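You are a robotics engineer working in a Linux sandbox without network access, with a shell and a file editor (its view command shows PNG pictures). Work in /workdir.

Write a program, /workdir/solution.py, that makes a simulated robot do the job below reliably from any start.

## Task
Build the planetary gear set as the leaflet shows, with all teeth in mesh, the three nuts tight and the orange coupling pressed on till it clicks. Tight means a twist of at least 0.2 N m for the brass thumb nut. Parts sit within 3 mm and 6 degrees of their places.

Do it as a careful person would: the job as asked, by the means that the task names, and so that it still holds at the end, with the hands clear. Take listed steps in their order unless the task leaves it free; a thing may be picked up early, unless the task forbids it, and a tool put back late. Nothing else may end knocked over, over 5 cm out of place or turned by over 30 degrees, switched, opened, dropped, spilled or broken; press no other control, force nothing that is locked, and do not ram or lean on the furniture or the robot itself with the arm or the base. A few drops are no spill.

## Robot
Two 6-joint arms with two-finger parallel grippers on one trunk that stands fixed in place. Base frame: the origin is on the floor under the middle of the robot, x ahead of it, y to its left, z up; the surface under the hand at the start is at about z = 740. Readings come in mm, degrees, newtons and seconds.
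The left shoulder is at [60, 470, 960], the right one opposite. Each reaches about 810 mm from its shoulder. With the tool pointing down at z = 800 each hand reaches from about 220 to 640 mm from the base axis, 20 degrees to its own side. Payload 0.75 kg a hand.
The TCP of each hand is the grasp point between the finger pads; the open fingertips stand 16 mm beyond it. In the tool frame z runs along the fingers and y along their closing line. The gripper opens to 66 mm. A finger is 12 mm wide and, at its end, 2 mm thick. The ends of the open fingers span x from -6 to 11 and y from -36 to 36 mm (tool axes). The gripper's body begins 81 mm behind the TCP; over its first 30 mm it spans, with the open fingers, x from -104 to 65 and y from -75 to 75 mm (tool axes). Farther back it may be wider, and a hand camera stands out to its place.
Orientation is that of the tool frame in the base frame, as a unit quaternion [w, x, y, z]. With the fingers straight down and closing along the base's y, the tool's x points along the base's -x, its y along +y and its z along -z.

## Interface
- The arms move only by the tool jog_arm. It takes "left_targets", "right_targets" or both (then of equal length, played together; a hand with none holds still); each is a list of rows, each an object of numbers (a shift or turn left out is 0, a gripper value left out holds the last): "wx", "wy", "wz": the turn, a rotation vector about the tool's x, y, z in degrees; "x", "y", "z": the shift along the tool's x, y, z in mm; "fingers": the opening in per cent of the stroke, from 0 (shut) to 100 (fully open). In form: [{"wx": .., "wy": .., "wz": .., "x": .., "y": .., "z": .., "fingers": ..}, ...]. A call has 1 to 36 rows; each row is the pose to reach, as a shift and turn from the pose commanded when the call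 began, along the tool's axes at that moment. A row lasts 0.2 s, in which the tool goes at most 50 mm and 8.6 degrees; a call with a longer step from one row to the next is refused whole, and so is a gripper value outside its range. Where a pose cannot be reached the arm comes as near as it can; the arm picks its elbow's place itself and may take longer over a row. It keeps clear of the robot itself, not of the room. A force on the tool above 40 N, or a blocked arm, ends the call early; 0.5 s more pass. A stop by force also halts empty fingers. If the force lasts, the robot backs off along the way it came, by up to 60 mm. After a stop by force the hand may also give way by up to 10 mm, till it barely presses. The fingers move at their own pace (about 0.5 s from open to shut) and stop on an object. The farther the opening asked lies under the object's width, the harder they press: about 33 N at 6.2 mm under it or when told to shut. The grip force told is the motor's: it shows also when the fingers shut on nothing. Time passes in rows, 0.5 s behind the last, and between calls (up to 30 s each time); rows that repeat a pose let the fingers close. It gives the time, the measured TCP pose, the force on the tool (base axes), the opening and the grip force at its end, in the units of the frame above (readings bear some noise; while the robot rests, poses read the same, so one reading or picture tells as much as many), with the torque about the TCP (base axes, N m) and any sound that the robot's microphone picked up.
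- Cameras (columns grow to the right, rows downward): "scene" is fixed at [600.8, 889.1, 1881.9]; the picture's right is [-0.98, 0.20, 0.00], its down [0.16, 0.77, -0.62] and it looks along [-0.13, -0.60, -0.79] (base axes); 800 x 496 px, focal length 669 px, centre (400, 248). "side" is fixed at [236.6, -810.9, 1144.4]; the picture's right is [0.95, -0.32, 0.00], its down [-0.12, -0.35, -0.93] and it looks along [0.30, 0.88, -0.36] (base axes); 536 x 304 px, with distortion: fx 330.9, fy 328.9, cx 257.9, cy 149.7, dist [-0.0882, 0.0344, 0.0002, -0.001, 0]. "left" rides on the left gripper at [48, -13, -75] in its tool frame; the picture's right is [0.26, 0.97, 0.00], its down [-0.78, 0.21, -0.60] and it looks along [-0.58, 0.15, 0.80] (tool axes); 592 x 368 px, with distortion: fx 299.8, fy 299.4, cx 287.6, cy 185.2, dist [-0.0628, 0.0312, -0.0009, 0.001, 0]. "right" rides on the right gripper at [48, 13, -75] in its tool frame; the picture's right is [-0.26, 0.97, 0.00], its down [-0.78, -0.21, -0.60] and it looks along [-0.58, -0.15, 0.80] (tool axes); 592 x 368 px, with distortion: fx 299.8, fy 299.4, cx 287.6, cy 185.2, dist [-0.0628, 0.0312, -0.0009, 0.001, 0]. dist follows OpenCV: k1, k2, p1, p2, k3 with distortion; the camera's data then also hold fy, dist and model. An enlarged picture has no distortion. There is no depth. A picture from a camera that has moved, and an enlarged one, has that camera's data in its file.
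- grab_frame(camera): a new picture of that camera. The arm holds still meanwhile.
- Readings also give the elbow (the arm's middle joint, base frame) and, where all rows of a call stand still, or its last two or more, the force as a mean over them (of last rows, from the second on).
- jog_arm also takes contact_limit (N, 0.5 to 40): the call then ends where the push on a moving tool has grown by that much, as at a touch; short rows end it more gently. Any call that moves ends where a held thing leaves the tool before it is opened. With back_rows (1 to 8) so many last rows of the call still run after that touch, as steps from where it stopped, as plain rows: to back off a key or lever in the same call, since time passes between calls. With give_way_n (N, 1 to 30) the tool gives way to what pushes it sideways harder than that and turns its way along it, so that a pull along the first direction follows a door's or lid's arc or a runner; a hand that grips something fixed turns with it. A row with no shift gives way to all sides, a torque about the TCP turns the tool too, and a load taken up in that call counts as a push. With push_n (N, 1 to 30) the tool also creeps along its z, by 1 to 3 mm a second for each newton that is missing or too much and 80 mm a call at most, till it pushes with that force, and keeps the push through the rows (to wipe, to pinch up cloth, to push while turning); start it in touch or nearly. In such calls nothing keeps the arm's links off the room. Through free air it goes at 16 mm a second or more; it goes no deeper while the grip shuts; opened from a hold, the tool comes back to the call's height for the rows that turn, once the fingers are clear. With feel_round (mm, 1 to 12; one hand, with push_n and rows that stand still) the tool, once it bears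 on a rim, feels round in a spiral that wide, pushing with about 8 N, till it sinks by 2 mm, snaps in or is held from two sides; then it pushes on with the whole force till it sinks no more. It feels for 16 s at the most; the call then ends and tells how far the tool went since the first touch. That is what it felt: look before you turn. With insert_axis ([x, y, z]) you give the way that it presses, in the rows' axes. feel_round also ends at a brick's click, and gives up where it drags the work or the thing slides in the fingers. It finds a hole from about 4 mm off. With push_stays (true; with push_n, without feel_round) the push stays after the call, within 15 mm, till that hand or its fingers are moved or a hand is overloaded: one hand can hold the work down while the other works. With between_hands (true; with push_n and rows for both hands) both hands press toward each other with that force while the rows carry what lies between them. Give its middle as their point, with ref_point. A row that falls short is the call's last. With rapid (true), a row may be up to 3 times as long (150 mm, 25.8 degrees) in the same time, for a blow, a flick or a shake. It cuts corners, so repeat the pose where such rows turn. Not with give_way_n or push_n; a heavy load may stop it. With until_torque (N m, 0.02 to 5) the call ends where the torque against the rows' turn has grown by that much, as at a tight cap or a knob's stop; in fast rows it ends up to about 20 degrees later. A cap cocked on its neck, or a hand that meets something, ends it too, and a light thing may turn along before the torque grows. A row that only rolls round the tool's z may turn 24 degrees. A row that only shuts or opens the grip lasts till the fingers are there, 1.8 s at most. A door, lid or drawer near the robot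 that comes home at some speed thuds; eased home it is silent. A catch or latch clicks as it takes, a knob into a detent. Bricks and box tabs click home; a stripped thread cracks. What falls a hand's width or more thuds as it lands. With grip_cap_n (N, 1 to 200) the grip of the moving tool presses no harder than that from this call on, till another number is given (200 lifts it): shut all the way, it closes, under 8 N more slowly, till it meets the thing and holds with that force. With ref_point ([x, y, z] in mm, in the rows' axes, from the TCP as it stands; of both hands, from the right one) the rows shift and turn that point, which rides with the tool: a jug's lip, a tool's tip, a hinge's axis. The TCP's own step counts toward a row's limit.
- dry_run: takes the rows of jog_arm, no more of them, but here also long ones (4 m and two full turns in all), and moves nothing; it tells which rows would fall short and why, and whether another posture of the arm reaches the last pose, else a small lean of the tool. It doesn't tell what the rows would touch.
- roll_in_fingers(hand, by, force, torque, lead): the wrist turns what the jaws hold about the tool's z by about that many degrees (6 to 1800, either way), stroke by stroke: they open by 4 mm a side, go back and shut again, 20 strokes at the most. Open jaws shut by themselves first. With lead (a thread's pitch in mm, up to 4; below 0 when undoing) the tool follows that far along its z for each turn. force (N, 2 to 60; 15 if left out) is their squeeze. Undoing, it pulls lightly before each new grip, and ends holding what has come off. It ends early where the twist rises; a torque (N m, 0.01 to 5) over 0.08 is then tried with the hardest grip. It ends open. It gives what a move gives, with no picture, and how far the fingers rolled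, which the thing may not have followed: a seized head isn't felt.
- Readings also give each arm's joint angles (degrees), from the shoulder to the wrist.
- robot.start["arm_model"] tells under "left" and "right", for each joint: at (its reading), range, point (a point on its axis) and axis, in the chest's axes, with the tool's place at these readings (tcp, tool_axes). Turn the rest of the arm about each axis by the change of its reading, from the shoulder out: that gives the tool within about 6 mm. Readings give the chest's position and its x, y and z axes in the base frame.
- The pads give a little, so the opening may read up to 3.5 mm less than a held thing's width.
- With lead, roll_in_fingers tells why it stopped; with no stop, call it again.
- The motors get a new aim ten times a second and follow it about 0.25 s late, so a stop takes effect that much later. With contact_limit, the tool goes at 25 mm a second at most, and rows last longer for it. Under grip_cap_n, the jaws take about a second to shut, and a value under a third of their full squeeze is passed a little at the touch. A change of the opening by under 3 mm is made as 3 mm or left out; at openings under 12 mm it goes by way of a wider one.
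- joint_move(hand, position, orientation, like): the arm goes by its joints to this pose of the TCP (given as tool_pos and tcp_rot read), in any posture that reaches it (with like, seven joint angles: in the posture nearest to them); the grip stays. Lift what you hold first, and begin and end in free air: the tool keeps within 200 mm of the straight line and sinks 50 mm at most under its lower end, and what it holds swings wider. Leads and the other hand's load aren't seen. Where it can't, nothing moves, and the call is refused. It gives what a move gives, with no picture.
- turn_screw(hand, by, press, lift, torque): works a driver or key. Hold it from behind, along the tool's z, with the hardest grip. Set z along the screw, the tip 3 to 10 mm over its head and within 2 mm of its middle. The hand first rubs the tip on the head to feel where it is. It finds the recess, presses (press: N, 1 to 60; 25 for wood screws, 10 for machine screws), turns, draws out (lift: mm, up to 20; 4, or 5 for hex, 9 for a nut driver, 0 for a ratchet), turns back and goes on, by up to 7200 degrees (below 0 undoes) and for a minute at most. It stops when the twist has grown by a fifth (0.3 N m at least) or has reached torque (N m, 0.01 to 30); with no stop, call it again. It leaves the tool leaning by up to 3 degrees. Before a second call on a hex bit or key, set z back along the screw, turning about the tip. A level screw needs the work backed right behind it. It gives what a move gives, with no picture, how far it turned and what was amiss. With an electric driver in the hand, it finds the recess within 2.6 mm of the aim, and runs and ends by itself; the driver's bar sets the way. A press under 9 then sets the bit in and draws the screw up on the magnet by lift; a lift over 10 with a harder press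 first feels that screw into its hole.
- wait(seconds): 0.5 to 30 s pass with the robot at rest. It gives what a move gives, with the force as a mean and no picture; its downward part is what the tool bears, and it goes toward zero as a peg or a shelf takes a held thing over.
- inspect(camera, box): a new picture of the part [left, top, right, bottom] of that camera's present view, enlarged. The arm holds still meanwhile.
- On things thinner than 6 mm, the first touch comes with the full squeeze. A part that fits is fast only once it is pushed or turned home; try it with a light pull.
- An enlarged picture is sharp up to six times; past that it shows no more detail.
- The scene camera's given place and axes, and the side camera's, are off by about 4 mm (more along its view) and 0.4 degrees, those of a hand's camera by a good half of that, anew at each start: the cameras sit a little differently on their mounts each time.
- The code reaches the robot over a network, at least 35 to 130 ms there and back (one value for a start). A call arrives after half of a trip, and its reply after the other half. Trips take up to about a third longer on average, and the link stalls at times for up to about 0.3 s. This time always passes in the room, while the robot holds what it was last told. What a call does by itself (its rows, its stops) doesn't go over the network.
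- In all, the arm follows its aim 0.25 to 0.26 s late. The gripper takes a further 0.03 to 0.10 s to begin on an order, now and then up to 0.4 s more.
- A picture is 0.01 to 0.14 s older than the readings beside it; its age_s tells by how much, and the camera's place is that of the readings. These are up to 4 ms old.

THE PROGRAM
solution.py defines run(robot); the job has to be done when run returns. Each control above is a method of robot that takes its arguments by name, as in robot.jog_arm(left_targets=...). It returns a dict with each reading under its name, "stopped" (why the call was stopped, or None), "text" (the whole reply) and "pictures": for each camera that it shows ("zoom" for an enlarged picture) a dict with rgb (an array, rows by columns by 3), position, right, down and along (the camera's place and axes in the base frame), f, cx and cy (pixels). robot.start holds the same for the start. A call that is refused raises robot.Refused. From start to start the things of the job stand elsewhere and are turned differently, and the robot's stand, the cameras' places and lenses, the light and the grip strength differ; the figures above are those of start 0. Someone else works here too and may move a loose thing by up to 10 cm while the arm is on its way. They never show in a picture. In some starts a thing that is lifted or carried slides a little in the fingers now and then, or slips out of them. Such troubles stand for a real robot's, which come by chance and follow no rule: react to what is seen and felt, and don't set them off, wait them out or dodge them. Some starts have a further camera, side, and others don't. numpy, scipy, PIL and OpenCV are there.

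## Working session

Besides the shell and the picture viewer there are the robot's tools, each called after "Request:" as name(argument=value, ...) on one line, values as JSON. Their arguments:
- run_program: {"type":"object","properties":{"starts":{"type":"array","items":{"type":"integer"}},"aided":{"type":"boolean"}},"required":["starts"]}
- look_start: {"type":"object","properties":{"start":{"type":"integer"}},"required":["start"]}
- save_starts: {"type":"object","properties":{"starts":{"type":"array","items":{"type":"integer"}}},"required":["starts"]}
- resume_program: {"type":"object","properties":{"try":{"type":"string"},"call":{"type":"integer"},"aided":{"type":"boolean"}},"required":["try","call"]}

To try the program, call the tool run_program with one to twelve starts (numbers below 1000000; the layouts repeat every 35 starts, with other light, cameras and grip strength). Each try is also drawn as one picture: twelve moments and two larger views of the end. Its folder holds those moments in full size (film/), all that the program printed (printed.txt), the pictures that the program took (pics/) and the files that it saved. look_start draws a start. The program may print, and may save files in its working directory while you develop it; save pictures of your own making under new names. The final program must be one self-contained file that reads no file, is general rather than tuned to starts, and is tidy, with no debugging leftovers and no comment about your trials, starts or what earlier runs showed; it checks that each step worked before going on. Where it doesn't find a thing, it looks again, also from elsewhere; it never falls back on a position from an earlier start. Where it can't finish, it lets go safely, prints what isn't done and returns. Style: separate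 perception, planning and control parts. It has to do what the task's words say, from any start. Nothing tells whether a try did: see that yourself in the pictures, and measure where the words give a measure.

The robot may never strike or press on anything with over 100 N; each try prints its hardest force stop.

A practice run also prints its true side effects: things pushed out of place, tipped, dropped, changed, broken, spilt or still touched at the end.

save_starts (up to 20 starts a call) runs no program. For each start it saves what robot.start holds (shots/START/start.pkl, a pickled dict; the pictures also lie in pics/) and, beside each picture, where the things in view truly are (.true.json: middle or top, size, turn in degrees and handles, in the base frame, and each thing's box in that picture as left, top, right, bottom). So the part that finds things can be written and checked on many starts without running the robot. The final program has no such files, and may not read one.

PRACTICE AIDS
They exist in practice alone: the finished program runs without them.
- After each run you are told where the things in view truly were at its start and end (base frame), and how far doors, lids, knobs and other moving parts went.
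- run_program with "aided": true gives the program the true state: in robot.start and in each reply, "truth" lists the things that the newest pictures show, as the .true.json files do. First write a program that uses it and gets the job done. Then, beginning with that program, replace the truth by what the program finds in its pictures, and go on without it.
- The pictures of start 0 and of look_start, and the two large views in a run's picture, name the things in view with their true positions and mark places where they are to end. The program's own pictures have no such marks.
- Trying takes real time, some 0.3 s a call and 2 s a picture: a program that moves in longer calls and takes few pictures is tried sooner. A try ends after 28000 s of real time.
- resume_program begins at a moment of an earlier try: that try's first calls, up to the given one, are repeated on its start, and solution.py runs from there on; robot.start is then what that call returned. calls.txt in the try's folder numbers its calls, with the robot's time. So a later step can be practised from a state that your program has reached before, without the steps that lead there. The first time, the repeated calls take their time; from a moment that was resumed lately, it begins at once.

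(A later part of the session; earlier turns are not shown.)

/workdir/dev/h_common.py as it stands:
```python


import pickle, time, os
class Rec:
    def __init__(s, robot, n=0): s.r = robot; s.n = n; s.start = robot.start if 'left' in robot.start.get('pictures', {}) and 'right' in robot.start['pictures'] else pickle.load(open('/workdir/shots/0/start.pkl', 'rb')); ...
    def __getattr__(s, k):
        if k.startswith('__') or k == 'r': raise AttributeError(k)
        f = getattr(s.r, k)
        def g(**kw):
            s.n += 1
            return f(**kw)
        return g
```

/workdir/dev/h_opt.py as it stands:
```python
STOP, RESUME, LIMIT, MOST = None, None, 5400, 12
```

```bash
cd /workdir; ls runs | tail -15; wc src/*.py; ls dev; cat dev/lg dev/seg dev/mk.sh dev/build.sh
```

```text
049_start84
049_start85
049_start86
050_start100
050_start121
050_start87
050_start88
050_start89
050_start90
050_start91
050_start92
050_start93
050_start95
050_start98
050_start99
   129    406   3453 src/a_geometry.py
   114    727   5679 src/b_kinematics.py
   156   1125   8360 src/c_shape.py
   199   1197   9773 src/d_parts.py
   240   1704  14468 src/e_fit.py
    42    237   2125 src/f_calib.py
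   158   1094   9074 src/g_find.py
   229   1517  13229 src/h_bench.py
   443   3389  26492 src/i_plan.py
   124    704   6453 src/j_arm.py
   478   2487  23194 src/k_hand.py
   244   1176  11867 src/l_job.py
  2556  15763 134167 total
b.py
base0.py
build.sh
cal.py
core.py
ed.py
fc.py
fitcore.py
fs.py
fs2.py
fs3.py
h_collect.py
h_common.py
h_main.py
h_opt.py
h_phys.py
h_state.py
h_topple.py
hous.py
hous_fit.pkl
hous_fit2.pkl
keep.py
keep2.py
keep3.py
kin0.py
lg
lib.py
lib_old.py
lint.py
meas.pkl
meas.py
mk.sh
montage.py
mv.py
off.py
p1.py
p_keep.py
ph.py
ph2.py
ph3.py
ph4.py
ph5.py
ph6.py
plan_view.py
plansim.py
plot.py
pp.py
r1.py
r10.py
r2.py
r3.py
r4.py
r5.py
r6.py
r6a.py
r7.py
r8.py
r8a.py
r9.py
replay.py
s1.py
seg
sheet.py
show.py
stats.py
stitch.py
t.py
t1.py
t2.py
t3.py
t4.py
t5.py
t6.py
t7.py
t8.py
t_ca.py
t_ca2.py
t_cp.py
t_cp2.py
t_nut.py
t_nut2.py
t_r.py
t_st.py
tile.py
tools.py
wstat.py
#!/bin/bash
# lg RUN_START FROM TO [exclude regex]
awk -v a=$2 -v b=$3 '$1>=a && $1<=b' /workdir/runs/$1/log.txt | grep -Ev "${4:-^$}" | sed -E 's/  +/ /g; s/\[ /[/g; s/ \]/]/g' | cut -c1-${W:-135}
#!/bin/bash
# seg RUN 'kind regex' 'line regex' : lines of the MOUNT segments
awk -v k="MOUNT.*$2" '/MOUNT|CARRY|DRAG|SEARCH|MESH/{on=($0~k)} on' /workdir/runs/$1/log.txt | grep -E "${3:-.}" | sed -E 's/  +/ /g; s/^ //; s/\[ /[/g; s/ \]/]/g; s/ carrier [0-9].*//' | cut -d' ' -f1,3- | cut -c1-${W:-90}
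#!/bin/bash
# mk.sh STOP RESUME ; env LIMIT (real s), MOST (mishaps)
cd /workdir; echo "STOP, RESUME, LIMIT, MOST = ${1:-None}, ${2:-None}, ${LIMIT:-1500}, ${MOST:-4}" > dev/h_opt.py; dev/build.sh h_state.py h_opt.py h_main.py $3
#!/bin/bash
cd /workdir; cat src/*.py > dev/core.py; cat dev/core.py dev/tools.py > dev/lib.py
if [ -n "$1" ]; then (cat dev/lib.py dev/h_common.py; for f in "$@"; do cat dev/$f; done) > solution.py; else cp dev/core.py solution.py; fi
python -m py_compile solution.py && python dev/lint.py solution.py
```

```bash
cd /workdir; cat src/l_job.py
```

```text
# ======================================================================== the job

class Unfinished(Exception):
    """The job cannot go on."""


class Job:
    """The order of the work, and what to do when a step fails."""

    CALIBRATION_VIEWS = [(260, 20, 35, 30, 0), (260, 10, -35, -30, 0), (230, 0, 0, 50, -15), (230, 0, 0, -50, 15), (250, 35, 0, 0, 0)]

    def __init__(self, robot):
        models = [ArmModel(side) for side in ('left', 'right')]
        self.bench = Bench(models)
        self.hands = [Builder(robot, model, self.bench) for model in models]
        self.hands[0].partner, self.hands[1].partner = self.hands[::-1]
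        self.builder, self.shaken = None, False

    def sight_housing(self, hand, aims):
        """Searches for the housing round these points; gives a picture of it and its fit."""
        for aim, swing in itertools.product(aims, (0, 25)):
            for _ in range(2):
                if not hand.view(np.array([*aim[:2], TABLE + 20]), 340, 0, swing):
                    break
                picture = hand.look()
                spots = [picture.on_level(picture.pixels(patch.spot), TABLE + 25) for patch in green_patches(picture)[:3]]
                fits = [fit_housing(picture, self.bench.assembly_shape(), upright([*spot[:2], TABLE]), 55) for spot in spots]
                if not fits:
                    break
                fit = max(fits, key=merit_of)
                if fit.score > 0.62 and fit.count > 200:
                    return picture, fit
                aim = spots[0]
        raise Unfinished('the housing was not found')

    def calibrate(self, hand):
        """Measures the housing from several sides, which tells the errors of the arm and its camera."""
        bench = self.bench
        aims = [(500, 90), (500, -150), (500, 300)]
        picture, fit = self.sight_housing(hand, [bench.housing.position] + aims if bench.housing else aims)
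        if not bench.housing:
            bench.place_housing(fit.pose)
        bench.learn(picture, fit)
        for manner in self.CALIBRATION_VIEWS:
            if hand.view(bench.housing.position + UP * 50, *manner):
                picture = hand.look(ball(bench.housing.position + UP * 45, 95), 0.12)
                fit = fit_housing(picture, HOUSING.shape, bench.housing.pose, 35, (-4, 0, 4))
                if fit.score > 0.55 and fit.count > 150:
                    bench.learn(picture, fit)

    def survey(self, hand, distance, patience, sought=None):
        """Looks over the table on this arm's side, each time from where most of it is still unseen.

        What known things hide is looked at as often as patience tells. The survey ends when all of the sought kinds are found.
        """
        table, sign = self.bench.table, np.sign(SHOULDERS[hand.side][1])
        share = TableMap.WORK_AREA & (sign * TableMap.CELLS[..., 1] > -20)
        if hand.width < STROKE - 2:
            hand.park()
        wide = hand.look()
        views = [(view, table.would_search(wide, view @ hand.model.mount) & share) for view in survey_views(hand.model, distance)]
        while sought is None or set(sought) & set(self.bench.missing()):
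            wanted = ~table.searched & (table.looks < patience)
            gains = np.array([np.sum(cells & wanted) * TableMap.CELL ** 2 for _, cells in views])
            if gains.max() < (1500 if sought else 7000):
                break
            ways = [np.abs(hand.model.joints_for(view) - hand.joints).max() for view, _ in views]
            hand.travel(views[int(np.argmax(gains / np.add(ways, 150)))][0], STROKE)
            hand.scan()

    def set_up(self):
        for hand in self.hands:
            hand.park()
        for hand in self.hands:
            self.calibrate(hand)
            self.survey(hand, 380, 1)
        self.bench.table.conclude(self.bench.things)
        for hand in self.hands[::-1]:
            if self.bench.missing():
                self.survey(hand, 330, 2, self.bench.missing())
        for kind in self.bench.missing():
            self.search(kind)
        self.bench.table.conclude(self.bench.things)
        self.builder = choose_builder(self.hands, self.bench)
        return True

    def search_holes(self):
        """Looks whether a pin stands in the parts block; it hardly shows there, as it mirrors the block's colour."""
        bench = self.bench
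        for (floor, _), swing in itertools.product(bench.holes()[::-1], (0, 30)):
            hand = min(self.hands, key=lambda hand: reach_of(hand.side, floor))
            if PIN in bench.missing() and hand.view(floor, 260, 0, swing):
                fit = bench.fit_standing(hand.look(ball(floor + UP * 16, 35)), PIN, upright(floor), 10, (0,))
                if fit.score > 0.55 and fit.count > 40 and fit.pose[2, 3] > TABLE + 2:
                    bench.add(Thing(PIN, fit.pose))

    def search(self, kind):
        """Looks for a part: first round where one was lost, then over the whole table."""
        bench = self.bench
        bench.table.search_anew()
        for thing in [thing for thing in bench.lost if thing.kind is kind]:
            bench.lost.remove(thing)
            for distance, swing in ((330, 0), (300, 40), (300, -40)):
                hand = min(self.hands, key=lambda hand: reach_of(hand.side, thing.position) - 60 * (not hand.parked))
                if kind in bench.missing() and hand.view(np.array([*thing.position[:2], TABLE]), distance, -6, swing):
                    hand.scan()
        if kind is PIN:
            self.search_holes()
        for distance in (380, 270):
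            bench.table.search_anew()
            for hand in sorted(self.hands, key=lambda hand: hand.parked):
                if kind in bench.missing():
                    self.survey(hand, distance, 2, [kind])

    def find_housing_again(self, hand):
        bench = self.bench
        for swing in (25, -25):
            hand.view(bench.housing.position + UP * 50, 260, 0, swing)
            picture = hand.look(bench.housing.bounds, 0.15)
            fit = fit_housing(picture, bench.assembly_shape(), bench.housing.pose, 30, range(-30, 31, 4))
            if fit.score < 0.55:
                picture, fit = self.sight_housing(hand, [bench.housing.position])
            if swing > 0:
                bench.place_housing(fit.pose)
            bench.learn(picture, fit)

    def check_housing(self):
        """Makes sure that the housing still stands where it did."""
        bench = self.bench
        self.builder.view(bench.housing.position + UP * 50, 240)
        fit = bench.see_assembly(self.builder.look(bench.housing.bounds))
        if fit.score < 0.4 or np.abs(pose_twist(inverse(bench.calibration.housing) @ fit.pose)[[0, 1, 5]]).max() > 1.3:
            self.find_housing_again(self.builder)

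    def drag(self, plan):
        hand, thing, shift = plan.arm, plan.thing, plan.goal[:3, 3] - plan.thing.position
        if thing is self.bench.housing:
            if self.bench.see_assembly(hand.hover(thing, plan.grasp)).score < 0.4:
                return self.find_housing_again(hand)
        else:
            hand.find_again(thing, plan.grasp)
        hand.close_on(thing, plan.grasp)
        hand.pull(thing, shift)
        if thing is self.bench.housing:
            self.find_housing_again(hand)

    def perform(self, plan):
        try:
            {'mount': plan.arm.mount, 'carry': plan.arm.carry, 'drag': self.drag, 'rake': plan.arm.rake}[plan.action](plan)
        except Mishap:
            plan.thing.failures.append((plan.arm.side, plan.grasp.heading))
            self.shaken |= plan.action == 'mount' and (plan.thing.kind.radius > 50 or len(plan.thing.failures) > 1)
            raise

    def bring_housing(self):
        """Takes a step toward having the housing where the builder reaches all of it; tells whether it is there."""
        for self.builder in (self.builder, self.builder.partner):
            if plan := next_step(plan_housing, self.hands, self.builder, self.bench):
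                if plan.action:
                    self.perform(plan)
                return not plan.action
        raise Unfinished('the housing cannot be brought within reach')

    def advance(self, kind):
        """Takes a step toward mounting a part of this kind."""
        bench = self.bench
        if self.shaken:
            self.check_housing()
            self.shaken = False
        if kind in bench.missing() and not bench.loose(kind):
            self.search(kind)
        if plan := cheapest(plan_righting(self.hands, bench, thing) for thing in bench.toppled()):
            return self.perform(plan)
        if not bench.loose(kind):
            raise Unfinished(f'no {kind.name} was found standing')
        things = [thing for thing in bench.loose(kind) if bench.in_housing(thing)] or bench.loose(kind)
        plan = next_step(plan_part, self.hands, self.builder, bench, things)
        if not plan:
            raise Unfinished(f'the {kind.name} cannot be taken')
        ring_is_next = kind is RING and plan.action == 'mount' and not bench.in_housing(plan.thing)
        if not ring_is_next or self.builder.check_mesh():
            self.perform(plan)

    def put_down(self):
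        """Sets whatever a hand still holds down on the table."""
        for hand in self.hands:
            if thing := hand.held:
                thing.pose = hand.tool @ hand.hold
                clear = self.bench.housing.position[2] + thing.kind.seat + thing.kind.catches[0] + 10
                hand.rise(max(15.0, (clear - thing.position[2]) * self.bench.in_housing(thing)), 4)
                cost, place = resting_place(hand.model, self.bench, thing, hand.hold, np.eye(3))
                if cost == math.inf and thing.toppled:
                    cost, place = resting_place(hand.model, self.bench, thing, hand.hold, thing.pose[:3, :3])
                if place is None:
                    raise Unfinished(f'there is no room to set the {thing.kind.name} down')
                hand.set_down(place)

    def attempt(self, step, *arguments):
        """Clears up after what went wrong before, then tries a step; gives what the step tells."""
        try:
            self.put_down()
            while self.bench.lost:
                self.search(self.bench.lost[0].kind)
            return step(*arguments)
        except Mishap as mishap:
            print(f'Trying again: {mishap}.')
            return False

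    def remaining(self):
        return [kind for kind in LEAFLET if len(self.bench.mounted(kind)) < kind.count]

    def build(self):
        if not self.builder and not any(self.attempt(self.set_up) for _ in range(3)):
            raise Unfinished('the table could not be looked over')
        if len(self.bench.mounted()) == 1 and not any(self.attempt(self.bring_housing) for _ in range(16)):
            raise Unfinished('the housing does not come within reach')
        steps = collections.Counter()
        while self.remaining():
            kind = self.remaining()[0]
            steps[kind] += 1
            if steps[kind] > 14 + 4 * kind.count:
                raise Unfinished(f'the {kind.name} failed too often')
            self.attempt(self.advance, kind)

    def finish(self):
        """Lets go safely and takes the hands out of the way."""
        for step in [self.put_down] + [hand.park for hand in sorted(self.hands, key=lambda hand: hand.parked)]:
            try:
                step()
            except (Mishap, Unfinished) as trouble:
                print(f'While letting go, {trouble}.')


def run(robot):
    job = Job(robot)
    try:
        job.build()
    except (Unfinished, Mishap, robot.Refused) as trouble:
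        print(f'Stopping: {trouble}.')
    job.finish()
    left = [kind.name for kind in job.remaining()]
    print('Not mounted: ' + ', '.join(left) + '.' if left else 'The gear set is built.')
```

```bash
cd /workdir; cat src/k_hand.py
```

```text
class Mishap(Exception):
    """A step did not go as planned."""


class Hand(Arm):
    """What an arm does with the things on the bench: look at them, take them, carry them and set them down."""

    def __init__(self, robot, model, bench):
        super().__init__(robot, model)
        self.bench, self.partner, self.parked = bench, None, False
        self.held, self.hold, self.idle_sag = None, None, self.extra_sag

    def empty(self):
        """Takes note that the part is no longer in the fingers; gives that part."""
        thing, self.held, self.extra_sag = self.held, None, self.idle_sag
        thing.pose = self.tool @ self.hold
        return thing

    def stopped(self, reason):
        """Passes on why a call was stopped, unless the part has left the fingers."""
        if self.held and self.width < self.held.kind.grip[0] - 5.5:
            thing = self.empty()
            if not self.bench.in_housing(thing):
                self.bench.lose(thing)
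            raise Mishap(f'the {thing.kind.name} slipped out of the fingers')
        return reason

    def rise(self, height, step=8.0, **options):
        goal = within_reach(self.model, shifted(self.tool, UP * height), self.held.kind.weight if self.held else 0.0)
        return self.stopped(self.follow(between(self.tool, goal, step), free=False, **options))

    def ease(self):
        """Takes the push off whatever the hand bears on."""
        self.follow([self.tool] * 2, free=False)

    def go(self, goal, opening=None):
        for _ in range(3):
            self.anchor()
            path = route(self.model, self.tool, goal, self.bench, self.held, self.hold)
            stopped = self.stopped(self.follow(path, opening=opening))
            if not stopped or stopped == 'out of reach' and np.linalg.norm((self.tool - goal)[:3, 3]) < 25:
                return
            self.rise(20)
        raise Mishap(f'the {self.side} arm was stopped on its way')

    def park(self):
        if not self.parked:
            heading = -10 * np.sign(SHOULDERS[self.side][1])
            self.go(pose(leaning(heading), SHOULDERS[self.side] + polar(270, heading, 20)), STROKE)
            self.parked = True

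    def travel(self, goal, opening=None):
        self.partner.park()
        self.parked = False
        self.go(goal, opening)

    def view(self, point, distance, *manner):
        """Brings the camera to look at a point; tells whether the arm can."""
        tool = viewpoint(self.model, point, distance, *manner)
        if tool is not None:
            self.travel(tool, STROKE)
        return tool is not None

    def scan(self):
        """Takes a wide picture, and a closer one of each patch in it that no known thing accounts for."""
        bench, wide, tried, found = self.bench, self.look(), [], []

        def worth_a_look(patch):
            return (likely_kinds(patch, bench.missing()) and not bench.table.was_dismissed(patch)
                    and all(np.linalg.norm(patch.spot - old.spot) > 6 or patch.area < 0.7 * old.area for old in tried))

        while patch := next(filter(worth_a_look, strange_patches(wide, bench.things)), None):
            tried.append(patch)
            close = self.look(ball(patch.spot, patch.radius + 22), 0.0)
            if thing := identify(bench, wide, close, patch, likely_kinds(patch, bench.missing())):
                bench.add(thing, found)
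                found.append(thing)
            else:
                bench.table.dismissed.append(patch)
        bench.table.note(wide, bench.things)

    def hover(self, thing, grasp):
        """Goes over a thing with open fingers; gives a picture of it."""
        rise = max(45.0, 25 + min(thing.kind.height, 71) - thing.kind.grip[1])
        obstacles = np.vstack([self.bench.obstacles(), self.bench.table.clutter])
        self.travel(hover_pose(self.model, grasp_pose(thing.kind, thing.pose, *grasp[1:]), rise, obstacles), STROKE)
        return self.look(np.vstack([thing.bounds, ball(thing.position, 30)]), 0.15)

    def close_on(self, thing, grasp):
        """Comes down round a thing from over it and grips it."""
        kind, tool = thing.kind, grasp_pose(thing.kind, thing.pose, *grasp[1:])
        opening = min(STROKE, kind.grip[0] + 12)
        over = shifted(tool, UP * max(13 + min(kind.height, 71) - kind.grip[1], self.tool[2, 3] - tool[2, 3] - 25))
        stopped = self.follow(between(self.tool, within_reach(self.model, over), 8), opening=opening) or self.glide(tool, 8)
        for least in (1.6, 2.5, 3.0):
            if not stopped and least < np.linalg.norm((self.tool - tool)[:3, 3]) < 8:
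                stopped = self.follow([tool] * 2)
        if not stopped and np.linalg.norm((self.tool - tool)[:3, 3]) < 4:
            self.hold, self.idle_sag = inverse(self.tool) @ thing.pose, self.extra_sag
            self.grip(0)
            if -4.2 < self.width - kind.grip[0] < (9 if thing.toppled else 2.8):
                if not grasp.side:
                    self.hold[1, 3] -= apply(self.hold, [0, 0, kind.grip[1]])[1]
                return
            self.grip(opening)
        self.rise(45)
        raise Mishap(f'the fingers missed the {kind.name}')

    def measure_loose(self, picture, thing):
        """Makes sure that a part still stands where it did."""
        fit = self.bench.see_loose(picture, thing)
        if fit.score < (0.4 if thing.toppled else 0.5):
            self.bench.lose(thing)
            raise Mishap(f'the {thing.kind.name} is not where it was')
        thing.pose = fit.pose

    def find_again(self, thing, grasp):
        self.measure_loose(self.hover(thing, grasp), thing)

    def take(self, thing, grasp):
        self.find_again(thing, grasp)
        self.close_on(thing, grasp)
        self.held = thing
        self.stopped(self.glide(within_reach(self.model, shifted(self.tool, UP * 35), thing.kind.weight), 8))
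        self.see_held()

    def see_held(self):
        """Measures how the part sits in the fingers."""
        self.held.pose = self.tool @ self.hold
        picture = self.look(self.held.bounds, 0.15)
        fit = self.bench.see_held(picture, self.held, self.hold)
        if fit.score > 0.35:
            self.hold = inverse(picture.tool) @ fit.pose
        self.held.pose = picture.tool @ self.hold

    def over(self, goal, height):
        """The tool's pose that holds the part at this height over its goal."""
        return shifted(goal, UP * height) @ inverse(self.hold)

    def offset(self, goal):
        """The twist from the goal to the part in the fingers."""
        return pose_twist(inverse(goal) @ self.tool @ self.hold)

    def height(self, goal):
        """How far the highest side of the part in the fingers stands over its goal."""
        offset = self.offset(goal)
        return offset[2] + self.held.kind.radius * math.radians(max(0.0, np.linalg.norm(offset[3:5]) - 1.5))

    def sink(self, goal, height, step=2.0):
        return self.stopped(self.follow(between(self.tool, self.over(goal, height), step, 1.0), free=False))

    def let_go(self, spare):
        """Opens the fingers a little and draws them off the part that they held."""
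        thing = self.empty()
        self.ease()
        self.grip(thing.kind.grip[0] + spare)
        self.rise(min(thing.kind.height, 71) - thing.kind.grip[1] + 25, 5.0)
        self.anchor()

    def set_down(self, goal):
        def gap():
            return (self.tool @ self.hold - goal)[2, 3]

        thing, toppled = self.held, self.held.toppled
        self.travel(self.over(goal, 25))
        self.see_held()
        self.sink(goal, 6, 5.0)
        self.sink(goal, -3)
        if gap() > 2.5:
            self.sink(goal, -6)
        if gap() > 4:
            self.bench.table.keep_off(goal[:3, 3])
            raise Mishap(f'the {thing.kind.name} does not come down on the table')
        self.let_go(10)
        thing.pose = pose(aligning(thing.pose[:3, 2], goal[:3, 2]) @ thing.pose[:3, :3], [*thing.position[:2], goal[2, 3]])
        if toppled:                                 # it settles by itself, and has to be looked for
            self.bench.lose(thing)

    def carry(self, move):
        self.take(move.thing, move.grasp)
        self.set_down(move.goal)

    def pull(self, thing, shift):
        """Draws the thing in the fingers over the table, leaning into its friction bit by bit."""
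        start, way, lead = self.tool, unit(shift), np.zeros(6)
        for _ in range(int(np.linalg.norm(shift) / 6) + 12):
            done = (self.tool - start)[:3, 3] @ way
            left = np.linalg.norm(shift) - done
            if left < 4 or self.width < thing.kind.grip[0] - 5:
                break
            aim = self.model.joints_for(self.model.bent(shifted(start, way * (done + min(left, 14))), 6))
            if self.send(between(self.command, chain(self.side, aim - self.droop(aim)[0] + lead)[0], 7, 2)):
                lead = np.zeros(6)
            else:
                lead = lead + 0.6 * (aim - self.joints)
        self.held = thing
        self.let_go(12)
        thing.pose = upright([*thing.position[:2], TABLE], yaw_of(thing.pose))

    def rake(self, move):
        """Draws the carrier top over the table with the shut fingers pressed into one of its holes."""
        thing, (_, heading, lean, hole) = move.thing, move.grasp
        self.hover(Thing(TOP_HOLE, thing.pose @ pose(position=[*hole, 0])), move.grasp._replace(side=0))
        self.measure_loose(self.look(thing.bounds, 0.15), thing)
        start, end = (grasp_pose(TOP_HOLE, placed, heading, lean) for placed in (thing.pose @ pose(position=[*hole, 0]), move.goal))
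        if not self.follow(between(self.tool, shifted(start, UP * 14), 8), opening=0):
            path = between(self.tool, start, 2) + [start] * 2 + between(start, end, 3)
            self.follow(path, forces=[-UP * np.clip(2.0 * (row - 5), 0, 5) for row in range(len(path))])
        self.rise(40, 5.0)
        self.bench.lose(thing)


class Builder(Hand):
    """A hand that also puts parts into the housing."""

    def see_goal(self, goal):
        """The place for the held part, as a new picture shows it."""
        picture = self.look()
        self.held.pose = picture.tool @ self.hold
        self.bench.see_assembly(picture)
        return self.bench.slot_near(self.held.kind, goal)

    def line_up(self, goal, height):
        """Brings the part straight over its place, no lower than this height; gives that place."""
        sag = self.extra_sag
        for round_ in range(5):
            goal = self.see_goal(goal)
            offset = self.offset(goal)
            if not self.held.kind.pitch:
                goal, offset[5] = goal @ pose(about_z(offset[5])), 0.0
            leeway = 4.0 if round_ == 4 else 0.0
            if np.linalg.norm(offset[:2]) < 0.8 + 0.15 * round_ + leeway and np.abs(offset[3:]).max() < 0.7 + leeway:
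                return goal
            if not leeway:
                self.stopped(self.follow(between(self.tool, self.over(goal, np.clip(offset[2] - 1, height - 1.5, height + 2)), 1.5, 0.7)))
        self.extra_sag = sag
        raise Mishap(f'the {self.held.kind.name} cannot be lined up')

    def work_in(self, goal, width, force):
        """Presses the part lightly on what it caught on, and circles and twists it till it finds its way."""
        height, twist = self.height(goal), min(5.0, math.degrees(width / self.held.kind.radius))
        path, forces = [], []
        for step in range(17):
            swell = min(1, step / 3, (16 - step) / 3)
            place = upright(polar(width * swell, 45 * step, height), twist * swell * math.sin(1.25 * step))
            path.append(goal @ place @ inverse(self.hold))
            forces.append(-UP * force * min(1, (step + 1) / 2))
        self.stopped(self.follow(path, forces=forces))

    def sinks_to(self, goal, low):
        """Lowers the part toward a height; tells whether it has come near enough.

        At the seat that leaves a little way to drop, since the fingertips may land on the seat's rim.
        """
        enough = max(low, 0) + 3.5
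        self.sink(goal, min(low, self.offset(goal)[2]))
        if self.height(goal) > enough and self.force[2] < 6.5:        # only the joints' friction holds it back
            self.sink(goal, low - 3.5)
        if self.held.kind.period or self.height(goal) > enough - 0.5:
            self.see_held()
        return self.height(goal) < enough

    def get_down(self, goal, low):
        """Lowers the part to a height, past whatever it catches on; gives its goal, which a gear may have turned."""
        hold, tries = self.hold, [(1.5, 4, 0), (3.0, 6, 0), (1.5, 9, 9), (3.0, 9, -18)]
        while not self.sinks_to(goal, low):
            if not tries or np.linalg.norm(pose_twist(inverse(hold) @ self.hold)[3:]) > 20:
                raise Mishap(f'the {self.held.kind.name} caught on its way in')
            (width, force, angle), height = tries.pop(0), self.height(goal)
            if angle and self.held.kind is SUN and abs(height - SUN.catches[-1]) < 1.5:
                self.sink(goal, height + 3)
                goal = goal @ pose(about_z(angle))
                self.sink(goal, height + 3)
                self.sink(goal, height - 1)
            self.work_in(goal, width, force)
        return goal

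    def lower(self, goal):
        kind = self.held.kind
        for catch in [catch for catch in kind.catches if catch < self.height(goal) + 2]:
            if self.height(goal) > catch + 12:
                self.stopped(self.glide(self.over(goal, catch + 6), 4, free=False))
                goal = self.line_up(goal, catch + 5)
            goal = self.get_down(goal, max(catch - 7, -3))
        low = math.inf
        while kind not in (NUT, COUPLING) and self.height(goal) > 1.8 and low > -3:
            low = max(self.height(goal) - 12, -3)
            goal = self.get_down(goal, low)
        return goal

    def press_home(self, goal):
        """Pushes the coupling on till it clicks."""
        for force in (8, 14, 20, 26, 32):
            tool = self.over(goal, self.offset(goal)[2])
            self.stopped(self.follow([tool] * 4, forces=[-UP * force * share for share in (0.7, 0.85, 1, 1)]))
            if {'snap', 'click'} & set(self.sounds):
                return
        raise Mishap('the coupling does not click')

    @property
    def wrist_angle(self):
        return solve_joints(self.side, self.command)[5]

    @property
    def twist(self):
        return self.reply[self.side + '_torque'][2]

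    def roll(self, angle, step, opening, **options):
        """Sets the fingers, then turns the hand about its own axis."""
        count = math.ceil(abs(angle) / step)
        rows = [{'fingers': 100 * opening / STROKE}] + [{'wz': angle * (row + 1) / count} for row in range(count)]
        self.note(self.robot.jog_arm(**{self.side + '_targets': rows}, **options))
        self.command = self.command @ pose(about_z(angle))
        if stopped := self.reply['stopped']:
            self.lose_track(stopped=True)
            self.ease()
        if self.width < NUT.grip[0] - 4.5:
            raise Mishap('the fingers slid off the nut')
        return stopped

    def take_new_hold(self, nut, goal):
        """Lets go of the nut, turns back and centres the fingers on it; gives its height over its seat."""
        self.roll(-158 - self.wrist_angle, 23.9, 34)
        self.bench.see_assembly(self.look())
        goal = self.bench.slot_near(NUT, goal)
        fit = self.bench.see_mounted(self.look(apply(goal, ball(UP * 12, 22))), nut, goal)
        offset = pose_twist(inverse(goal) @ fit.pose)
        if fit.score < 0.6 or np.linalg.norm(offset[:2]) > 2.5:
            raise Mishap('the nut is not on its stud')
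        nut.pose = fit.pose
        middle = (goal[:3, 3] + UP * offset[2] + nut.position) / 2 + UP * (NUT.grip[1] + TIP - 0.5)
        for least in (1.8, 2.0, 2.3):
            if np.linalg.norm((self.tool[:3, 3] - middle) * [1, 1, 0.8]) > least:
                self.follow(between(self.tool, pose(aligning(self.tool[:3, 2], -UP) @ self.tool[:3, :3], middle), 1.5))
        return offset[2]

    def run_down(self, nut, goal, height):
        """Spins the nut with a light grip till it is nearly down."""
        heights = []
        while not heights or height > 1.9 and (len(heights) < 4 or heights[-4] - height > 0.6):
            if height > 1.9:
                self.roll(min(158 - self.wrist_angle, (height - 1.3) * 360 / THREAD_PITCH), 23.9, 22.5)
            height = self.take_new_hold(nut, goal)
            heights.append(height)
        if height > 3:
            raise Mishap('the nut does not run down its stud')

    def comes_tight(self):
        """Turns the nut slowly with a firm grip, and in small steps once it resists; tells whether it has come tight."""
        while (room := 137 - self.wrist_angle) > 10:
            if self.roll(min(room, 150), 4.5, 0, until_torque=0.13) or self.twist > 0.15:
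                most = 0.0
                for step in range(10):
                    self.roll(2.5, 3, 0)
                    most = max(most, self.twist)
                    if most > 0.15 and step == 9 or most > NUT_TORQUE + 0.06 or most > max(NUT_TORQUE, self.twist + 0.08):
                        return most > NUT_TORQUE
                    if step == 3 and most <= 0.15:
                        break
        return False

    def tighten(self, goal):
        """Screws the nut in the fingers down, and draws the hand off it."""
        height, nut = self.height(goal), self.empty()
        try:
            self.ease()
            self.run_down(nut, goal, height)
            for _ in range(6):
                if self.comes_tight():
                    return
                self.take_new_hold(nut, goal)
            raise Mishap('the nut does not come tight')
        finally:
            if self.width > NUT.grip[0] - 4.5:
                self.grip(34)
            self.rise(45, 6)
            self.anchor()
            self.roll(-self.wrist_angle, 23.9, STROKE)

    def measure(self, thing, goal):
        """A close look at a part in the housing; gives its fit and its place."""
        picture = self.look(apply(goal, thing.kind.bounds), 0.3)
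        self.bench.see_assembly(picture)
        goal = self.bench.slot_near(thing.kind, goal)
        return self.bench.see_mounted(picture, thing, goal), goal

    def inspect_mounted(self, thing, goal):
        """Steps back from a part that was let go in the housing, and makes sure that it sits in its place."""
        self.rise(40, 14, opening=STROKE)
        best, slack = None, 2 if thing.kind is COUPLING else min(len(thing.failures), 2)
        for swing in (None, -30, 30):
            if swing:
                self.view(goal[:3, 3], 220, 12, swing)
            self.bench.see_assembly(self.look(self.bench.housing.bounds), learn=True)
            fit, goal = self.measure(thing, self.bench.slot_near(thing.kind, goal))
            if fit.score > (best.score - 0.05 if best else 0.45):
                best, thing.pose, offset = fit, fit.pose, pose_twist(inverse(goal) @ fit.pose)
                in_mesh = not thing.kind.teeth or abs(offset[5]) < 6.5 + 1.5 * slack
                if in_mesh and np.abs(offset[:3]).max() < 1.9 + 0.4 * slack and np.linalg.norm(offset[3:5]) < 3 + slack:
                    thing.pose = upright([*fit.pose[:2, 3], goal[2, 3]], yaw_of(fit.pose))
                    return self.bench.set_mounted(thing)
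        if not best:
            self.bench.lose(thing)
        raise Mishap(f'the {thing.kind.name} does not sit in its place')

    def check_mesh(self):
        """Measures how the planets' teeth stand. One on whose teeth the ring gear would land no longer counts as mounted."""
        bench, errors = self.bench, {}
        self.view(bench.housing.position + UP * PLANET.seat, 190)
        bench.see_assembly(self.look(bench.housing.bounds), learn=True)
        for planet in bench.mounted(PLANET):
            fit = bench.see_mounted(self.look(planet.bounds, 0.3), planet, planet.pose)
            planet.pose = upright(planet.position, yaw_of(fit.pose))
            errors[planet] = abs(wrap(yaw_of(fit.pose) - bench.meshing_yaw(PLANET), PLANET.pitch))
        worst = max(errors, key=errors.get)
        worst.mounted = errors[worst] < 0.28 * PLANET.pitch
        return worst.mounted

    def bring(self, move):
        """Takes a part from the table and holds it straight over its place; gives that place."""
        thing, kind, yaw = move.thing, move.thing.kind, yaw_of(move.thing.pose)
        self.take(thing, move.grasp)
        goal = self.bench.slot_near(kind, move.goal @ pose(about_z(yaw_of(thing.pose) - yaw)))
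        if kind.radius > 50:
            self.travel(within_reach(self.model, self.over(goal, kind.catches[0] + 7 + kind.sway), kind.weight))
            self.see_held()
            self.stopped(self.glide(self.over(goal, kind.catches[0] + 7), 5))
        else:
            self.travel(self.over(goal, kind.catches[0] + 7))
        self.see_held()
        return self.line_up(goal, kind.catches[0] + 3)

    def take_again(self, move):
        """Grips a part that does not sit right in the housing and lifts it clear of what it caught on; gives its place."""
        thing, kind = move.thing, move.thing.kind
        self.find_again(thing, move.grasp)
        self.close_on(thing, move.grasp)
        self.held = thing
        self.see_held()
        goal = self.bench.slot_near(kind, thing.pose)
        height = self.height(goal)
        if kind is NUT and height < 5.5:
            return goal
        if height > 1.8 or kind is SUN:
            height = min([catch for catch in kind.catches if catch > height - 4], default=height) + 2
        self.sink(goal, height + 2)
        self.see_held()
        return self.line_up(goal, height + 2)

    def runs_on_studs(self, goal):
        """Whether the studs guide the held part: it then binds less when it is let go than when it is pulled."""
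        kind, offset = self.held.kind, self.offset(goal)
        return kind in (RING, COVER) and offset[2] < kind.catches[-1] - 3 and np.linalg.norm(offset[:2]) < 4

    def mount(self, move):
        thing, kind, goal = move.thing, move.thing.kind, move.goal
        self.sounds = []
        try:
            goal = self.lower(self.take_again(move) if self.bench.in_housing(thing) else self.bring(move))
            if kind is COUPLING:
                self.press_home(goal)
        except Mishap:
            if self.held and kind is CARRIER_TOP:             # a sun gear that is a tooth off forces the pins aside
                self.bench.mounted(SUN)[0].mounted = False
            if self.held and not self.runs_on_studs(goal):
                raise
            if not self.held:
                if kind in (NUT, COUPLING) or thing not in self.bench.things or not self.bench.in_housing(thing):
                    raise
                self.grip(kind.grip[0] + 6)
                self.rise(kind.height + 25, 5.0)
        if self.held and kind is NUT:
            self.tighten(goal)
        elif self.held:
            self.let_go(6)
        self.inspect_mounted(thing, goal)
```

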